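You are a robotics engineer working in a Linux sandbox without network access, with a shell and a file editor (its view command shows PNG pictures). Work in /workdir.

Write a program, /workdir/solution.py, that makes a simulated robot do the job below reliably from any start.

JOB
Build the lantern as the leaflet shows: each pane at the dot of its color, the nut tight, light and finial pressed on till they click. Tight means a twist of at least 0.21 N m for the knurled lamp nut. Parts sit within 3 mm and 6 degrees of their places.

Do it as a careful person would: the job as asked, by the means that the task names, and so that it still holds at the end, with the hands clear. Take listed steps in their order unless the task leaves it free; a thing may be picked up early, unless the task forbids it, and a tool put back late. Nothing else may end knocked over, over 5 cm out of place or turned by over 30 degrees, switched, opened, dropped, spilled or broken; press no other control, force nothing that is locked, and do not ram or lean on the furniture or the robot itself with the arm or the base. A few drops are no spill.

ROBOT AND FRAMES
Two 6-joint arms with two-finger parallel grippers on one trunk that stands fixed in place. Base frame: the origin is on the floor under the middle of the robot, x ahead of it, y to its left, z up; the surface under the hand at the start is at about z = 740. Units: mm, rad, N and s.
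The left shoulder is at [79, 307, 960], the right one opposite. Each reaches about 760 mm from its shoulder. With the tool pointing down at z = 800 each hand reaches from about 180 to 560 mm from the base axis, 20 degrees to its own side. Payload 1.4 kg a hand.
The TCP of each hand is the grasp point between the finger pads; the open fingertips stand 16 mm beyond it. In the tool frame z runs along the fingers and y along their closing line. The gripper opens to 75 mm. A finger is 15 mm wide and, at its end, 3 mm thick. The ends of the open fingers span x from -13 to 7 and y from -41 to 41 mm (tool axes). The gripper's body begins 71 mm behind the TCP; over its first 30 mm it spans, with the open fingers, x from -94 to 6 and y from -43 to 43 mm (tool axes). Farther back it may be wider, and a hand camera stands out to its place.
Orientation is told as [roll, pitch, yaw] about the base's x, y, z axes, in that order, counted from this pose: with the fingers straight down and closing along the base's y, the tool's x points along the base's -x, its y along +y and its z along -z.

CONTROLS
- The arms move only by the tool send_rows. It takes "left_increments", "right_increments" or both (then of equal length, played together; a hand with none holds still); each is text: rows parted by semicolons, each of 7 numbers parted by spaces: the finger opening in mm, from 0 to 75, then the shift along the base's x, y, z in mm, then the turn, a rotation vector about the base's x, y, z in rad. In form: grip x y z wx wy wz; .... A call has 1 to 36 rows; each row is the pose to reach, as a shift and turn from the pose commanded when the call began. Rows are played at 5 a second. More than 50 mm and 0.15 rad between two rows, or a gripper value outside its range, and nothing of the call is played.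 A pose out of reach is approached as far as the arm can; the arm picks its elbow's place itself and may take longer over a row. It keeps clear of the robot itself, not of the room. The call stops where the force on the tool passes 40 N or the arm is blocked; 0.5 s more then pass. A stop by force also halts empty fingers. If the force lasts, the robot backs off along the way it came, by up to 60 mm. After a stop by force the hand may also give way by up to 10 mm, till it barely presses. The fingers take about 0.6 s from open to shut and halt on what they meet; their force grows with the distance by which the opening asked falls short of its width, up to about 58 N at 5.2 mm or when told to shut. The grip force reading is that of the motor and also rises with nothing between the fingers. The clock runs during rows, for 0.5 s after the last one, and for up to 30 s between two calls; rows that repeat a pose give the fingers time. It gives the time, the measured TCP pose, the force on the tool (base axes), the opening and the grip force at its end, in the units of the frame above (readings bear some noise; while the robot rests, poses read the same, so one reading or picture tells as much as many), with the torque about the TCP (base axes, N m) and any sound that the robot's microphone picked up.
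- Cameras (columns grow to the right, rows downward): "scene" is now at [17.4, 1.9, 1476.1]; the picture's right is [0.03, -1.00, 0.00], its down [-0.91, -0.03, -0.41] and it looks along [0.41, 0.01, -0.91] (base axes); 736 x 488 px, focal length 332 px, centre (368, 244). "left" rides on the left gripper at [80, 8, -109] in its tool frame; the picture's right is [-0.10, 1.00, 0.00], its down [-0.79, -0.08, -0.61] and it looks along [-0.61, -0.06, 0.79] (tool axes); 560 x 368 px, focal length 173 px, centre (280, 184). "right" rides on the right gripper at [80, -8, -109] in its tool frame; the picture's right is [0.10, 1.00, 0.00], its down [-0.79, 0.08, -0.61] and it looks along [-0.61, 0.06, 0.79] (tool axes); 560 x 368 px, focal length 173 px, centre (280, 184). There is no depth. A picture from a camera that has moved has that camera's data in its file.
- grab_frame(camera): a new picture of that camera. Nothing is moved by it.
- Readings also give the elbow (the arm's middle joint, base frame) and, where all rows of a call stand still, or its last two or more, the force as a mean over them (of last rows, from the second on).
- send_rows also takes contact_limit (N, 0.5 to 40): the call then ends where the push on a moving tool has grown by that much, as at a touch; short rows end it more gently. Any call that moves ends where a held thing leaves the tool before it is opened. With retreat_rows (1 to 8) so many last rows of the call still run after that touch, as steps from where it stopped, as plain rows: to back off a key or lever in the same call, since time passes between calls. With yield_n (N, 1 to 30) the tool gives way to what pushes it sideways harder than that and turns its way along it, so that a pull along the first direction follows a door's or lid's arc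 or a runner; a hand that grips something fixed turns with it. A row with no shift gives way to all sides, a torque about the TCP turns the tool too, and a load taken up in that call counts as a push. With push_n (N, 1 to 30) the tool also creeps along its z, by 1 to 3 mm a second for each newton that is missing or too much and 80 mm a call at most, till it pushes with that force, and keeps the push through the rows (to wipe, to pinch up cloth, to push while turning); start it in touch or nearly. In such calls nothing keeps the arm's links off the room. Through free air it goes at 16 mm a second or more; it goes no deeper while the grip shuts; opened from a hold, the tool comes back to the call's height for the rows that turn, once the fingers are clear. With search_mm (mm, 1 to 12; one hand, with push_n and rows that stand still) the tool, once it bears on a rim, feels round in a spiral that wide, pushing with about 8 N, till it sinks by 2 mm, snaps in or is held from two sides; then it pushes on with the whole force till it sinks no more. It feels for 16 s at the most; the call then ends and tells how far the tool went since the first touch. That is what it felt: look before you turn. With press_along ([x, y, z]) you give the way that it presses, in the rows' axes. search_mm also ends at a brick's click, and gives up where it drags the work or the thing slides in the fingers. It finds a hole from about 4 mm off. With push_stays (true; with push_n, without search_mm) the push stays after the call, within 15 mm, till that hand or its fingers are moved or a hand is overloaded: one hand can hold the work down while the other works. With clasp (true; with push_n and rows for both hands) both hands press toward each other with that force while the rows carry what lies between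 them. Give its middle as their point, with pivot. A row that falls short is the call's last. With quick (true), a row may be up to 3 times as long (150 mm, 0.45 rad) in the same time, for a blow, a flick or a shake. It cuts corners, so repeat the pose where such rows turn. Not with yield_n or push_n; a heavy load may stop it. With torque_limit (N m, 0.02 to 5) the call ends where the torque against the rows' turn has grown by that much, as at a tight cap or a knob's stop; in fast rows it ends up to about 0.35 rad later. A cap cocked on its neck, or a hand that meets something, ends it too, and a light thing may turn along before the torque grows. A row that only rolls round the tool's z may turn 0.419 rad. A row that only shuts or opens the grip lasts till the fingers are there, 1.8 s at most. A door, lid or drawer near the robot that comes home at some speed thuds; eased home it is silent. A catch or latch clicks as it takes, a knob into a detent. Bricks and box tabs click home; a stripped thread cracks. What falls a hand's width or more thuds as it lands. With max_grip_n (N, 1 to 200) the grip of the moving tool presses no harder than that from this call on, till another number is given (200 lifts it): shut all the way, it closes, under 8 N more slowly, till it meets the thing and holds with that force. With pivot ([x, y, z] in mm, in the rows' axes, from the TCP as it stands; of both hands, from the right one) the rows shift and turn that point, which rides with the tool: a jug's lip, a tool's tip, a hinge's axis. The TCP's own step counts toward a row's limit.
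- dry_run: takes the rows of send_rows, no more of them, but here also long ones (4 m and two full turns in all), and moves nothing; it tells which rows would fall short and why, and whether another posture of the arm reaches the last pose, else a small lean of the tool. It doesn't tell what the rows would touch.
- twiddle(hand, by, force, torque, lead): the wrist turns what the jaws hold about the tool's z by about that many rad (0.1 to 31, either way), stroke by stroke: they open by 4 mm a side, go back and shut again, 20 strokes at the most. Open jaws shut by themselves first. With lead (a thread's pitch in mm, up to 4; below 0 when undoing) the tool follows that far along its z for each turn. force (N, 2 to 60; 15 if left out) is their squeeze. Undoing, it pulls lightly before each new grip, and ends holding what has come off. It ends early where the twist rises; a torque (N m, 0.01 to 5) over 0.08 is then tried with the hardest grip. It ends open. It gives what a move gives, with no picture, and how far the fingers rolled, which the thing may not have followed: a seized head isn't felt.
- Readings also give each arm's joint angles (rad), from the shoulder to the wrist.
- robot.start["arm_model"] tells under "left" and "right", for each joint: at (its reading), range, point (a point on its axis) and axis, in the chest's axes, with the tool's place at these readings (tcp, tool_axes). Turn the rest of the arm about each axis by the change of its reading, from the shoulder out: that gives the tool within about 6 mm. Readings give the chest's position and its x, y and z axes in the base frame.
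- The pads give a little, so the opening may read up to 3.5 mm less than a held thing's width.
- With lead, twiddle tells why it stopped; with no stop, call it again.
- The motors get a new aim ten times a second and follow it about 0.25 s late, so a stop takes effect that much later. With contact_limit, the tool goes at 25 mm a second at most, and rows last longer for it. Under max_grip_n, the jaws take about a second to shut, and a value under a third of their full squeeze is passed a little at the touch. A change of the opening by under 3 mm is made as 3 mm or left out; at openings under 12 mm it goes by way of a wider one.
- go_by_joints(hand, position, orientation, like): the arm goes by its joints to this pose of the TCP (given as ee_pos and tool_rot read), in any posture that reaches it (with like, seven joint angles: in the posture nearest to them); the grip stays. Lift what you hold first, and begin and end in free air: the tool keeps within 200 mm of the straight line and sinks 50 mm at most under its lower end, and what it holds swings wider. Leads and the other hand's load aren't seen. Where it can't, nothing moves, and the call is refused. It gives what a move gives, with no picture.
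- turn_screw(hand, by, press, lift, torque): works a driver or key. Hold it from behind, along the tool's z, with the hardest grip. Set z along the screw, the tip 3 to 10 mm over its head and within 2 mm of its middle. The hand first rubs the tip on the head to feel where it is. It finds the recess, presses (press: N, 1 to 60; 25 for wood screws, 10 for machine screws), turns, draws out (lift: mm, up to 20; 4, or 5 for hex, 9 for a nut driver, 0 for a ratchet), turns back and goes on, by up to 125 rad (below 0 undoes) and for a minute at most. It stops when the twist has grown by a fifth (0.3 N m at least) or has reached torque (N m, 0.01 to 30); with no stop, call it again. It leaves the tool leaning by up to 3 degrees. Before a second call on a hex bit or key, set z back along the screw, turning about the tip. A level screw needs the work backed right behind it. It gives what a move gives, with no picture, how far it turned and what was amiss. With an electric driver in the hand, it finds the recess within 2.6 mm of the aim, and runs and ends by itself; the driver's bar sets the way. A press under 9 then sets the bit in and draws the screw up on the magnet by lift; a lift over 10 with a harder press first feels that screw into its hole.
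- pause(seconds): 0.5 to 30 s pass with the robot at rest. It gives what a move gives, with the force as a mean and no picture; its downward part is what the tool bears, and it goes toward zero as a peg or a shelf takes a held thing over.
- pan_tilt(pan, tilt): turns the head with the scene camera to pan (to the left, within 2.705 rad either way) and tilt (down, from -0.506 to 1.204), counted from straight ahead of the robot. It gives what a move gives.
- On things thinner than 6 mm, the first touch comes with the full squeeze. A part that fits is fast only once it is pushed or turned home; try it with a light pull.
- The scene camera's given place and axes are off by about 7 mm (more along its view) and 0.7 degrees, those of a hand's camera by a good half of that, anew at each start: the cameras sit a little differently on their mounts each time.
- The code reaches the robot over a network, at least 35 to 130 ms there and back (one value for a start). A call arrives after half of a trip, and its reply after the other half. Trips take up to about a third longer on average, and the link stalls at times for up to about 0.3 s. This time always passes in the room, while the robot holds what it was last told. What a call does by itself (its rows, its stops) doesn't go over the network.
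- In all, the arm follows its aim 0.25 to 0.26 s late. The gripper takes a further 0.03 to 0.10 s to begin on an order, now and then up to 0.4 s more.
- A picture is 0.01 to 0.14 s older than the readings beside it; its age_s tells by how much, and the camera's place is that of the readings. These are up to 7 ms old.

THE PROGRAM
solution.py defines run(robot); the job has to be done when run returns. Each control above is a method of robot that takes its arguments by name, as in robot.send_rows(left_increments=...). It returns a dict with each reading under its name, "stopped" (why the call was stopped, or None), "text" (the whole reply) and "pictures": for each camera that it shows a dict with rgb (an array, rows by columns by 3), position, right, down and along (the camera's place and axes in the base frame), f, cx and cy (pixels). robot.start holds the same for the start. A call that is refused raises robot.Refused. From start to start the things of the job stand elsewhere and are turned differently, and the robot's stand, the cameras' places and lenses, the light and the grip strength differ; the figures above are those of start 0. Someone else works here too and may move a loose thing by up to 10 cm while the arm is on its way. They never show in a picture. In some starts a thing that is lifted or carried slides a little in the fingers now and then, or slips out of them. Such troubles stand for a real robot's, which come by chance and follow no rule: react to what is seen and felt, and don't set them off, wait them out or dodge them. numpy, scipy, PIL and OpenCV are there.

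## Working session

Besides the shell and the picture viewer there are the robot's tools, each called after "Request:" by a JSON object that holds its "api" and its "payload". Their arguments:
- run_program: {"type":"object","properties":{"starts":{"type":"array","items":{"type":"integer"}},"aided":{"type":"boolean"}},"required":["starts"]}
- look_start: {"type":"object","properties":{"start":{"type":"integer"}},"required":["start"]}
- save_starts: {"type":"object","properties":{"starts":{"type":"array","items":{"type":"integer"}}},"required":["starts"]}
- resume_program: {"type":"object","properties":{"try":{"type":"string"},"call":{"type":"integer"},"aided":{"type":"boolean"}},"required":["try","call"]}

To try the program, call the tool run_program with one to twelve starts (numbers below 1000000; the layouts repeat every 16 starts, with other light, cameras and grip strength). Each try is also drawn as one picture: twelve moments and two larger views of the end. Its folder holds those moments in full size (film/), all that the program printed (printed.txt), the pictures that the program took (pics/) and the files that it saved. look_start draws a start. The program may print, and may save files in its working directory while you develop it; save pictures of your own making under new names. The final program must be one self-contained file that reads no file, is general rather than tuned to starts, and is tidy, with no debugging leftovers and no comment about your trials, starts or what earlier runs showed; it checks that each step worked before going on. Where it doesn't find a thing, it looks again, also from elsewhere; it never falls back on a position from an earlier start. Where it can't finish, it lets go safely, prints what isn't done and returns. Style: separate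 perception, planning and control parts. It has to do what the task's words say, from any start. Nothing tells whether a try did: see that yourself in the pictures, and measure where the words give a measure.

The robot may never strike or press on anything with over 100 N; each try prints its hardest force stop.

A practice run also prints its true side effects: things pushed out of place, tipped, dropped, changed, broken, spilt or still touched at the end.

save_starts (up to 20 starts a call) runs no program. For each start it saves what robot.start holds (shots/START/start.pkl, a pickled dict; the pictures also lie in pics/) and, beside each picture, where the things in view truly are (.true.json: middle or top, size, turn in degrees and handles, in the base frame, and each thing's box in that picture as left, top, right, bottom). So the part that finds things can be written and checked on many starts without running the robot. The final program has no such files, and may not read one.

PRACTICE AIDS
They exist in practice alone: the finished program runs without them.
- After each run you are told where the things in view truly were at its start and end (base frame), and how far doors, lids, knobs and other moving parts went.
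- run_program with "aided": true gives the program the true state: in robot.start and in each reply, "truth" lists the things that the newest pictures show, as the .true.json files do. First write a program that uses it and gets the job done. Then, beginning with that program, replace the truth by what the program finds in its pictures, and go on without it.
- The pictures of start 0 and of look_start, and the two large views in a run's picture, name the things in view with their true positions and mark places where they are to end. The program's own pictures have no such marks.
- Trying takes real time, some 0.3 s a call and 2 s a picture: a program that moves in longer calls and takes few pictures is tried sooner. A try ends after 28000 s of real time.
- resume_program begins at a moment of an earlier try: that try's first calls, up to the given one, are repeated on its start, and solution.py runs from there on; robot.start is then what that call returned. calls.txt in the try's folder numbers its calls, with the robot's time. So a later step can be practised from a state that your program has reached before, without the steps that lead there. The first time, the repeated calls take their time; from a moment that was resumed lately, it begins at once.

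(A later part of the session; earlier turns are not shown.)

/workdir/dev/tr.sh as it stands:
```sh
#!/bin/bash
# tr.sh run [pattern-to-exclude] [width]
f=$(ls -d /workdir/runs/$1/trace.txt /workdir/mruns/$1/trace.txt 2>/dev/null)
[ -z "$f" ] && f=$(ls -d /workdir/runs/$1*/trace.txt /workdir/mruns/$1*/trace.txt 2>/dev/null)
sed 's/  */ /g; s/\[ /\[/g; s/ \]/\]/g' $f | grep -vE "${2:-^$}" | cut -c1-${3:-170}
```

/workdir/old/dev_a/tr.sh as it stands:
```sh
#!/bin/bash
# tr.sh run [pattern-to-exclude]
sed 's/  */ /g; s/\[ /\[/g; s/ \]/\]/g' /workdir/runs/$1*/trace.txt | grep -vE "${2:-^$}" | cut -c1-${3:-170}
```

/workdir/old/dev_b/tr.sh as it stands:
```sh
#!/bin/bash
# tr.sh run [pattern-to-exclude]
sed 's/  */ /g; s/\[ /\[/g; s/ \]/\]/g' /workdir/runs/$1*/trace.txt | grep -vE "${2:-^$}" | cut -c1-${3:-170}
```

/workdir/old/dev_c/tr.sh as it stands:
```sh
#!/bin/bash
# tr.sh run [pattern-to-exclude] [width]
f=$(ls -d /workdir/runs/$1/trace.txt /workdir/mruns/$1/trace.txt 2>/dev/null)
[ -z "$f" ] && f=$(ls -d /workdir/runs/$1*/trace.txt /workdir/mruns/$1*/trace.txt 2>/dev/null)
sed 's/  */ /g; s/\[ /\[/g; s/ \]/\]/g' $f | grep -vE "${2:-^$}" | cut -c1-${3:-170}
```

```bash
cd /workdir; for s in 0 2 8 12; do echo == $s; dev/tr.sh 030_start$s 'cal |search|  fit|measure|settle| go |mount|hues|  own' 200 | grep -E "LOWER|AT |PUSH|TROUBLE|seat|MOVE"; done
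```

```text
== 0
[43] MOVE light left 1.77 tilt 55.0 from [328.99 -180.08 740.] to [368.81 4.66 764.] clock 68.3
[59] LOWER C want 143.41 went [1.46 -1.32 -35.68 -0. -0.01 0.] time 2.8
[61] AT light C [0.58 -1.12 135.18]
[73] LOWER D want 143.26 went [0.53 -1.4 -138.16 -0.01 -0.01 -0.01] time 7.3
[75] AT light D [0.56 -1.48 33.02]
[94] LOWER E want 141.72 went [1.38 -1.55 -137.32 -0.01 0. -0.] time 11.2
[96] AT light E [0.51 -1.07 32.88]
[108] LOWER A want 143.37 went [1.12 -0.34 -45.29 -0.02 -0. -0.] time 11.6
[110] AT light A [0.24 -1.03 126.59]
[127] LOWER B want 142.18 went [1.77 -1.76 -141.18 0. 0. -0.] time 12.4
[129] AT light B [0.54 -1.11 28.77]
[130] PUSH light 2 6 [0.39 -1.67 14.23] [-0.51 0.24 0.05] F [-1.1 3.6 7.4] T [0.29 -0.05 0.03] gap 48.7/58 
[131] PUSH light 2 6 [0.87 -1.2 9.25] [-0.4 0.27 0.06] F [-0.9 5.3 6.5] T [0.06 0.11 -0.06] gap 48.7/58 
[132] PUSH light 2 10 [0.59 -1.72 1.44] [-0.64 0.26 -0.05] F [-1.8 6.8 10.] T [0.11 -0.07 0.05] gap 48.7/58 heard: snap
[133] PUSH light 2 10 [0.92 -2.34 1.71] [-0.99 0.07 -0.2] F [-4.6 10.2 11.4] T [-0.08 -0.2 0.] gap 48.7/58 
[135] AT light [0.21 -1.46 1.66]
[138] seat light True 2 0.6 [0.01 0.07 1.04 0.01 0.01 0.]
[138] MOVE tube right 0.77 tilt 60.0 from [519.06 -380.81 740.] to [369.16 1.59 780.] clock 226.9
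[158] LOWER C want 155.46 went [3.88 3.28 -149.96 0.02 -0.02 0.] time 7.7
[160] AT tube C [5.23 3.13 5.53]
[166] LOWER D want 156.47 went [0.39 0.37 -155.86 -0. -0. -0.] time 7.7
[168] AT tube D [0.37 0.85 -0.28]
[171] seat tube False 2 0.66 [-0.27 0.35 0.41 -0. 0. 0.]
[171] MOVE bead right 1.26 tilt 25.0 from [405.17 -382.68 740.] to [369.69 3.8 903.] clock 286.6
[191] LOWER C want 30.45 went [0.41 -0.24 -27.43 0. -0.01 0.] time 2.8
[193] AT bead C [0.75 -0.78 5.08]
[211] LOWER D want 30.66 went [-0.01 0.16 -26.71 0. -0.01 0.] time 2.6
[213] AT bead D [0.63 -0.91 6.93]
[224] LOWER E want 29.36 went [0.82 -0.26 -30.13 0. -0.01 0.] time 4.0
[226] AT bead E [0.77 -0.89 1.34]
[248] LOWER A want 31.37 went [0.51 -0.05 -27.24 0. -0. 0.] time 9.1
[250] AT bead A [-0.57 -0.1 6.55]
[269] LOWER B want 29.54 went [0.21 -0.24 -27.64 0. -0. 0.] time 4.4
[271] AT bead B [-1.03 0.26 2.56]
[274] seat bead False 2 0.4 [0.28 -0.05 0.1 0. 0. -0.]
[276] TROUBLE no hand can bring a finial to its place
[277] TROUBLE no hand can bring a finial to its place
== 2
[43] MOVE light left 1.78 tilt 55.0 from [334.43 -169.19 740.] to [423.31 18.48 764.] clock 67.7
[59] LOWER A want 143.75 went [1.12 -0.09 -45.37 -0.02 0. -0.01] time 7.8
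[61] AT light A [0.41 -0.92 126.42]
[71] LOWER B want 143.42 went [0.82 -1.78 -137. -0. 0.01 -0.] time 11.5
[73] AT light B [0.87 -1.15 35.26]
[88] LOWER C want 142.1 went [0.8 -1.39 -138.65 -0.01 -0. -0.01] time 7.2
[90] AT light C [0.33 -0.35 30.62]
[103] LOWER D want 141.7 went [0.74 -1.56 -42.82 -0.01 -0. -0.] time 3.5
[105] AT light D [0.09 -1.64 126.85]
[120] LOWER E want 142.65 went [1.59 -2.43 -137.46 -0.01 0.01 -0.] time 11.3
[122] AT light E [1.06 -0.61 34.79]
[123] PUSH light 1 6 [1.02 0.36 28.05] [-0.18 -0.02 0.07] F [-0.2 3.3 6.2] T [-0.11 0.11 -0.02] gap 48.8/56 
[124] PUSH light 1 6 [1.53 -0.44 16.09] [-0.42 -0.1 -0.05] F [-0.7 3.2 5.8] T [-0.1 0.17 0.03] gap 48.8/56 
[125] PUSH light 1 10 [1.39 -0.9 6.13] [-0.76 0.03 -0.25] F [-2.6 5.9 10.5] T [0. 0.21 0.02] gap 48.8/56 
[126] PUSH light 1 10 [1.85 -0.09 1.37] [-1.36 -0.2 -0.39] F [-2.5 4.4 10.5] T [0.43 0.41 0.02] gap 48.8/56 heard: snap
[128] AT light [0.5 -0.43 0.97]
[131] seat light True 2 0.63 [-0.11 0.4 0.42 -0.02 -0.01 0.]
[131] MOVE tube left 2.03 tilt 60.0 from [242.76 -223.12 740.] to [423.66 15.46 780.] clock 214.3
[151] LOWER A want 154.31 went [4.15 -4.65 -147.53 -0.02 -0.01 -0.01] time 12.6
[153] AT tube A [4.66 -5.56 6.86]
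[165] LOWER B want 155.89 went [3.6 -5.77 -149.42 -0.02 -0.01 -0.01] time 12.5
[167] AT tube B [4.28 -6.43 6.6]
[170] seat tube False 2 0.19 [0.23 0.05 11.68 -0.01 -0. -0.]
[170] TROUBLE the tube is not where it was
[173] MOVE tube left 10.8 tilt 60.0 from [547.13 63.52 759.] to [423.57 15.81 780.] clock 290.4
[175] TROUBLE the tube is not where it was
== 8
[43] MOVE light left 1.92 tilt 55.0 from [340.34 -110.08 740.] to [405.19 61.17 764.] clock 70.8
[59] LOWER C want 143.56 went [0.01 -0.62 -142.33 -0. -0. -0.] time 7.5
[61] AT light C [0.03 -0.36 29.19]
[81] LOWER D want 141.94 went [0.34 -0.49 -140.9 -0.01 -0.01 -0.] time 7.3
[83] AT light D [-0.19 -0.73 29.09]
[100] LOWER E want 143.2 went [1.88 -1.12 -142.96 0. 0. -0.] time 11.6
[102] AT light E [0.22 -1.11 27.91]
[120] LOWER A want 142.24 went [1.39 -1.65 -141.14 -0. 0.01 -0.] time 13.3
[122] AT light A [0.4 -1.08 28.58]
[140] LOWER B want 142.13 went [0.99 -0.95 -141.61 -0. 0.01 -0.] time 12.9
[142] AT light B [0.51 -0.84 28.01]
[143] PUSH light 1 6 [0.19 -1.43 15.62] [-0.56 0.34 -0.11] F [-1.2 3.4 6.9] T [0.28 0.27 0.04] gap 48.6/51 
[144] PUSH light 1 6 [0.27 -1.63 14.88] [-1.34 0.29 -0.33] F [-2. 4.8 9.1] T [0.25 0.26 -0.01] gap 48.6/51 
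[145] PUSH light 1 10 [0.42 -1.37 13.85] [-1.96 0.25 -0.62] F [-3.4 5.6 12.5] T [0.22 0.35 0.02] gap 48.6/51 
[146] PUSH light 1 10 [0.68 -0.22 8.13] [-1.79 -0.08 -0.75] F [-1.4 2.8 8.8] T [0.05 0.17 -0.01] gap 48.6/51 
[147] PUSH light 1 14 [0.4 -1.27 -0.88] [-3.02 -0.12 -1.33] F [-4.4 7. 15.] T [0.23 0.31 -0.01] gap 48.6/51 heard: snap
[149] AT light [0.01 -1.03 0.92]
[152] seat light True 2 0.57 [0.11 0.3 0.31 -0.02 -0. 0.]
[152] MOVE tube left 0.91 tilt 60.0 from [252.52 -130.17 740.] to [405.18 58.81 780.] clock 270.5
[167] LOWER C want 156.0 went [2. -5.46 -149.62 -0.03 -0.02 -0.02] time 7.9
[169] AT tube C [1.46 -5.97 6.52]
[182] LOWER D want 154.93 went [1.28 -4.6 -148.16 -0.02 -0.02 -0.02] time 7.9
[184] AT tube D [1.67 -6.03 7.05]
[187] seat tube False 2 0.29 [-0.29 -0.6 7.11 0.01 0.01 -0.]
[187] TROUBLE the tube is not home
[188] MOVE tube left 1.48 tilt 60.0 from [404.87 58.72 787.11] to [405.16 59.32 780.] clock 344.2
[190] TROUBLE the tube is not where it was
== 12
[43] MOVE light left 2.0 tilt 55.0 from [278.82 -209.11 740.] to [414.19 -84.88 764.] clock 73.6
[63] LOWER D want 143.46 went [1.07 -1.23 -137.1 -0.01 -0. -0.] time 7.4
[65] AT light D [1.04 -0.42 34.07]
[77] LOWER E want 143.06 went [1.04 -0.89 -142.9 -0. 0.01 0.] time 11.7
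[79] AT light E [0.48 -1.1 28.03]
[93] LOWER A want 143.01 went [0.97 -1.15 -135.04 -0.01 0. -0.] time 12.5
[95] AT light A [0.21 -0.39 36.46]
[107] LOWER B want 142.69 went [0.8 -1.56 -136.87 -0. 0.01 -0.01] time 12.0
[109] AT light B [0.46 -0.76 34.4]
[120] LOWER C want 142.96 went [0.44 -1.14 -134.24 -0.01 -0. -0.01] time 7.2
[122] AT light C [0.26 -0.5 36.24]
[123] PUSH light 0 6 [0.92 -0.76 33.13] [-0.68 -0.16 -0.25] F [-1.5 4.3 6.2] T [-0.05 0.04 -0.06] gap 47.3/57 
[124] PUSH light 0 6 [0.21 0.23 21.04] [-0.4 -0.1 -0.09] F [0.1 1.2 4.5] T [-0.09 0. -0.02] gap 47.3/58 
[125] PUSH light 0 10 [0.89 -0.24 6.14] [-0.68 -0.06 -0.33] F [-1.2 2.8 7.8] T [0.21 -0.05 0.07] gap 47.3/57 
[126] PUSH light 0 10 [0.98 -0.26 5.39] [-1.3 -0.34 -0.45] F [-3.3 5.4 12.4] T [0.17 -0.06 0.07] gap 47.3/58 
[127] PUSH light 0 14 [1.17 -0.4 -1.46] [-2.21 -0.56 -0.79] F [-3.7 6. 13.9] T [0.43 -0.36 0.21] gap 47.3/58 heard: snap
[129] AT light [0.57 -1.53 1.3]
[132] seat light True 2 0.63 [-0.02 -0.09 0.87 0.01 0.01 0.]
[132] MOVE tube right 0.58 tilt 60.0 from [386.91 -482.73 740.] to [414.41 -86.7 780.] clock 230.6
[151] LOWER D want 154.5 went [6.04 1.98 -146.95 0.01 -0.03 -0.] time 7.9
[153] AT tube D [6.94 0.28 6.87]
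[167] LOWER E want 155.38 went [9.37 5.31 -148.79 0.02 -0.04 0.] time 12.7
[169] AT tube E [9.68 3.75 6.53]
[172] seat tube False 2 0.36 [0.56 -0.06 6.55 -0.01 0.01 0.]
[172] TROUBLE the tube is not home
[173] MOVE tube right 1.58 tilt 60.0 from [416.33 -86.6 786.55] to [415.77 -86.54 780.] clock 308.7
[187] LOWER D want 154.69 went [4.47 2.05 -147.64 0.02 -0.03 0.] time 8.0
[189] AT tube D [5.46 0.75 6.93]
[201] LOWER E want 155.15 went [9.15 4.95 -148.4 0.02 -0.04 0.] time 12.6
[203] AT tube E [9.69 2.17 6.85]
[206] seat tube False 2 0.24 [0.19 0.12 5.64 -0.01 0.01 0.]
[206] TROUBLE the tube is not home
```

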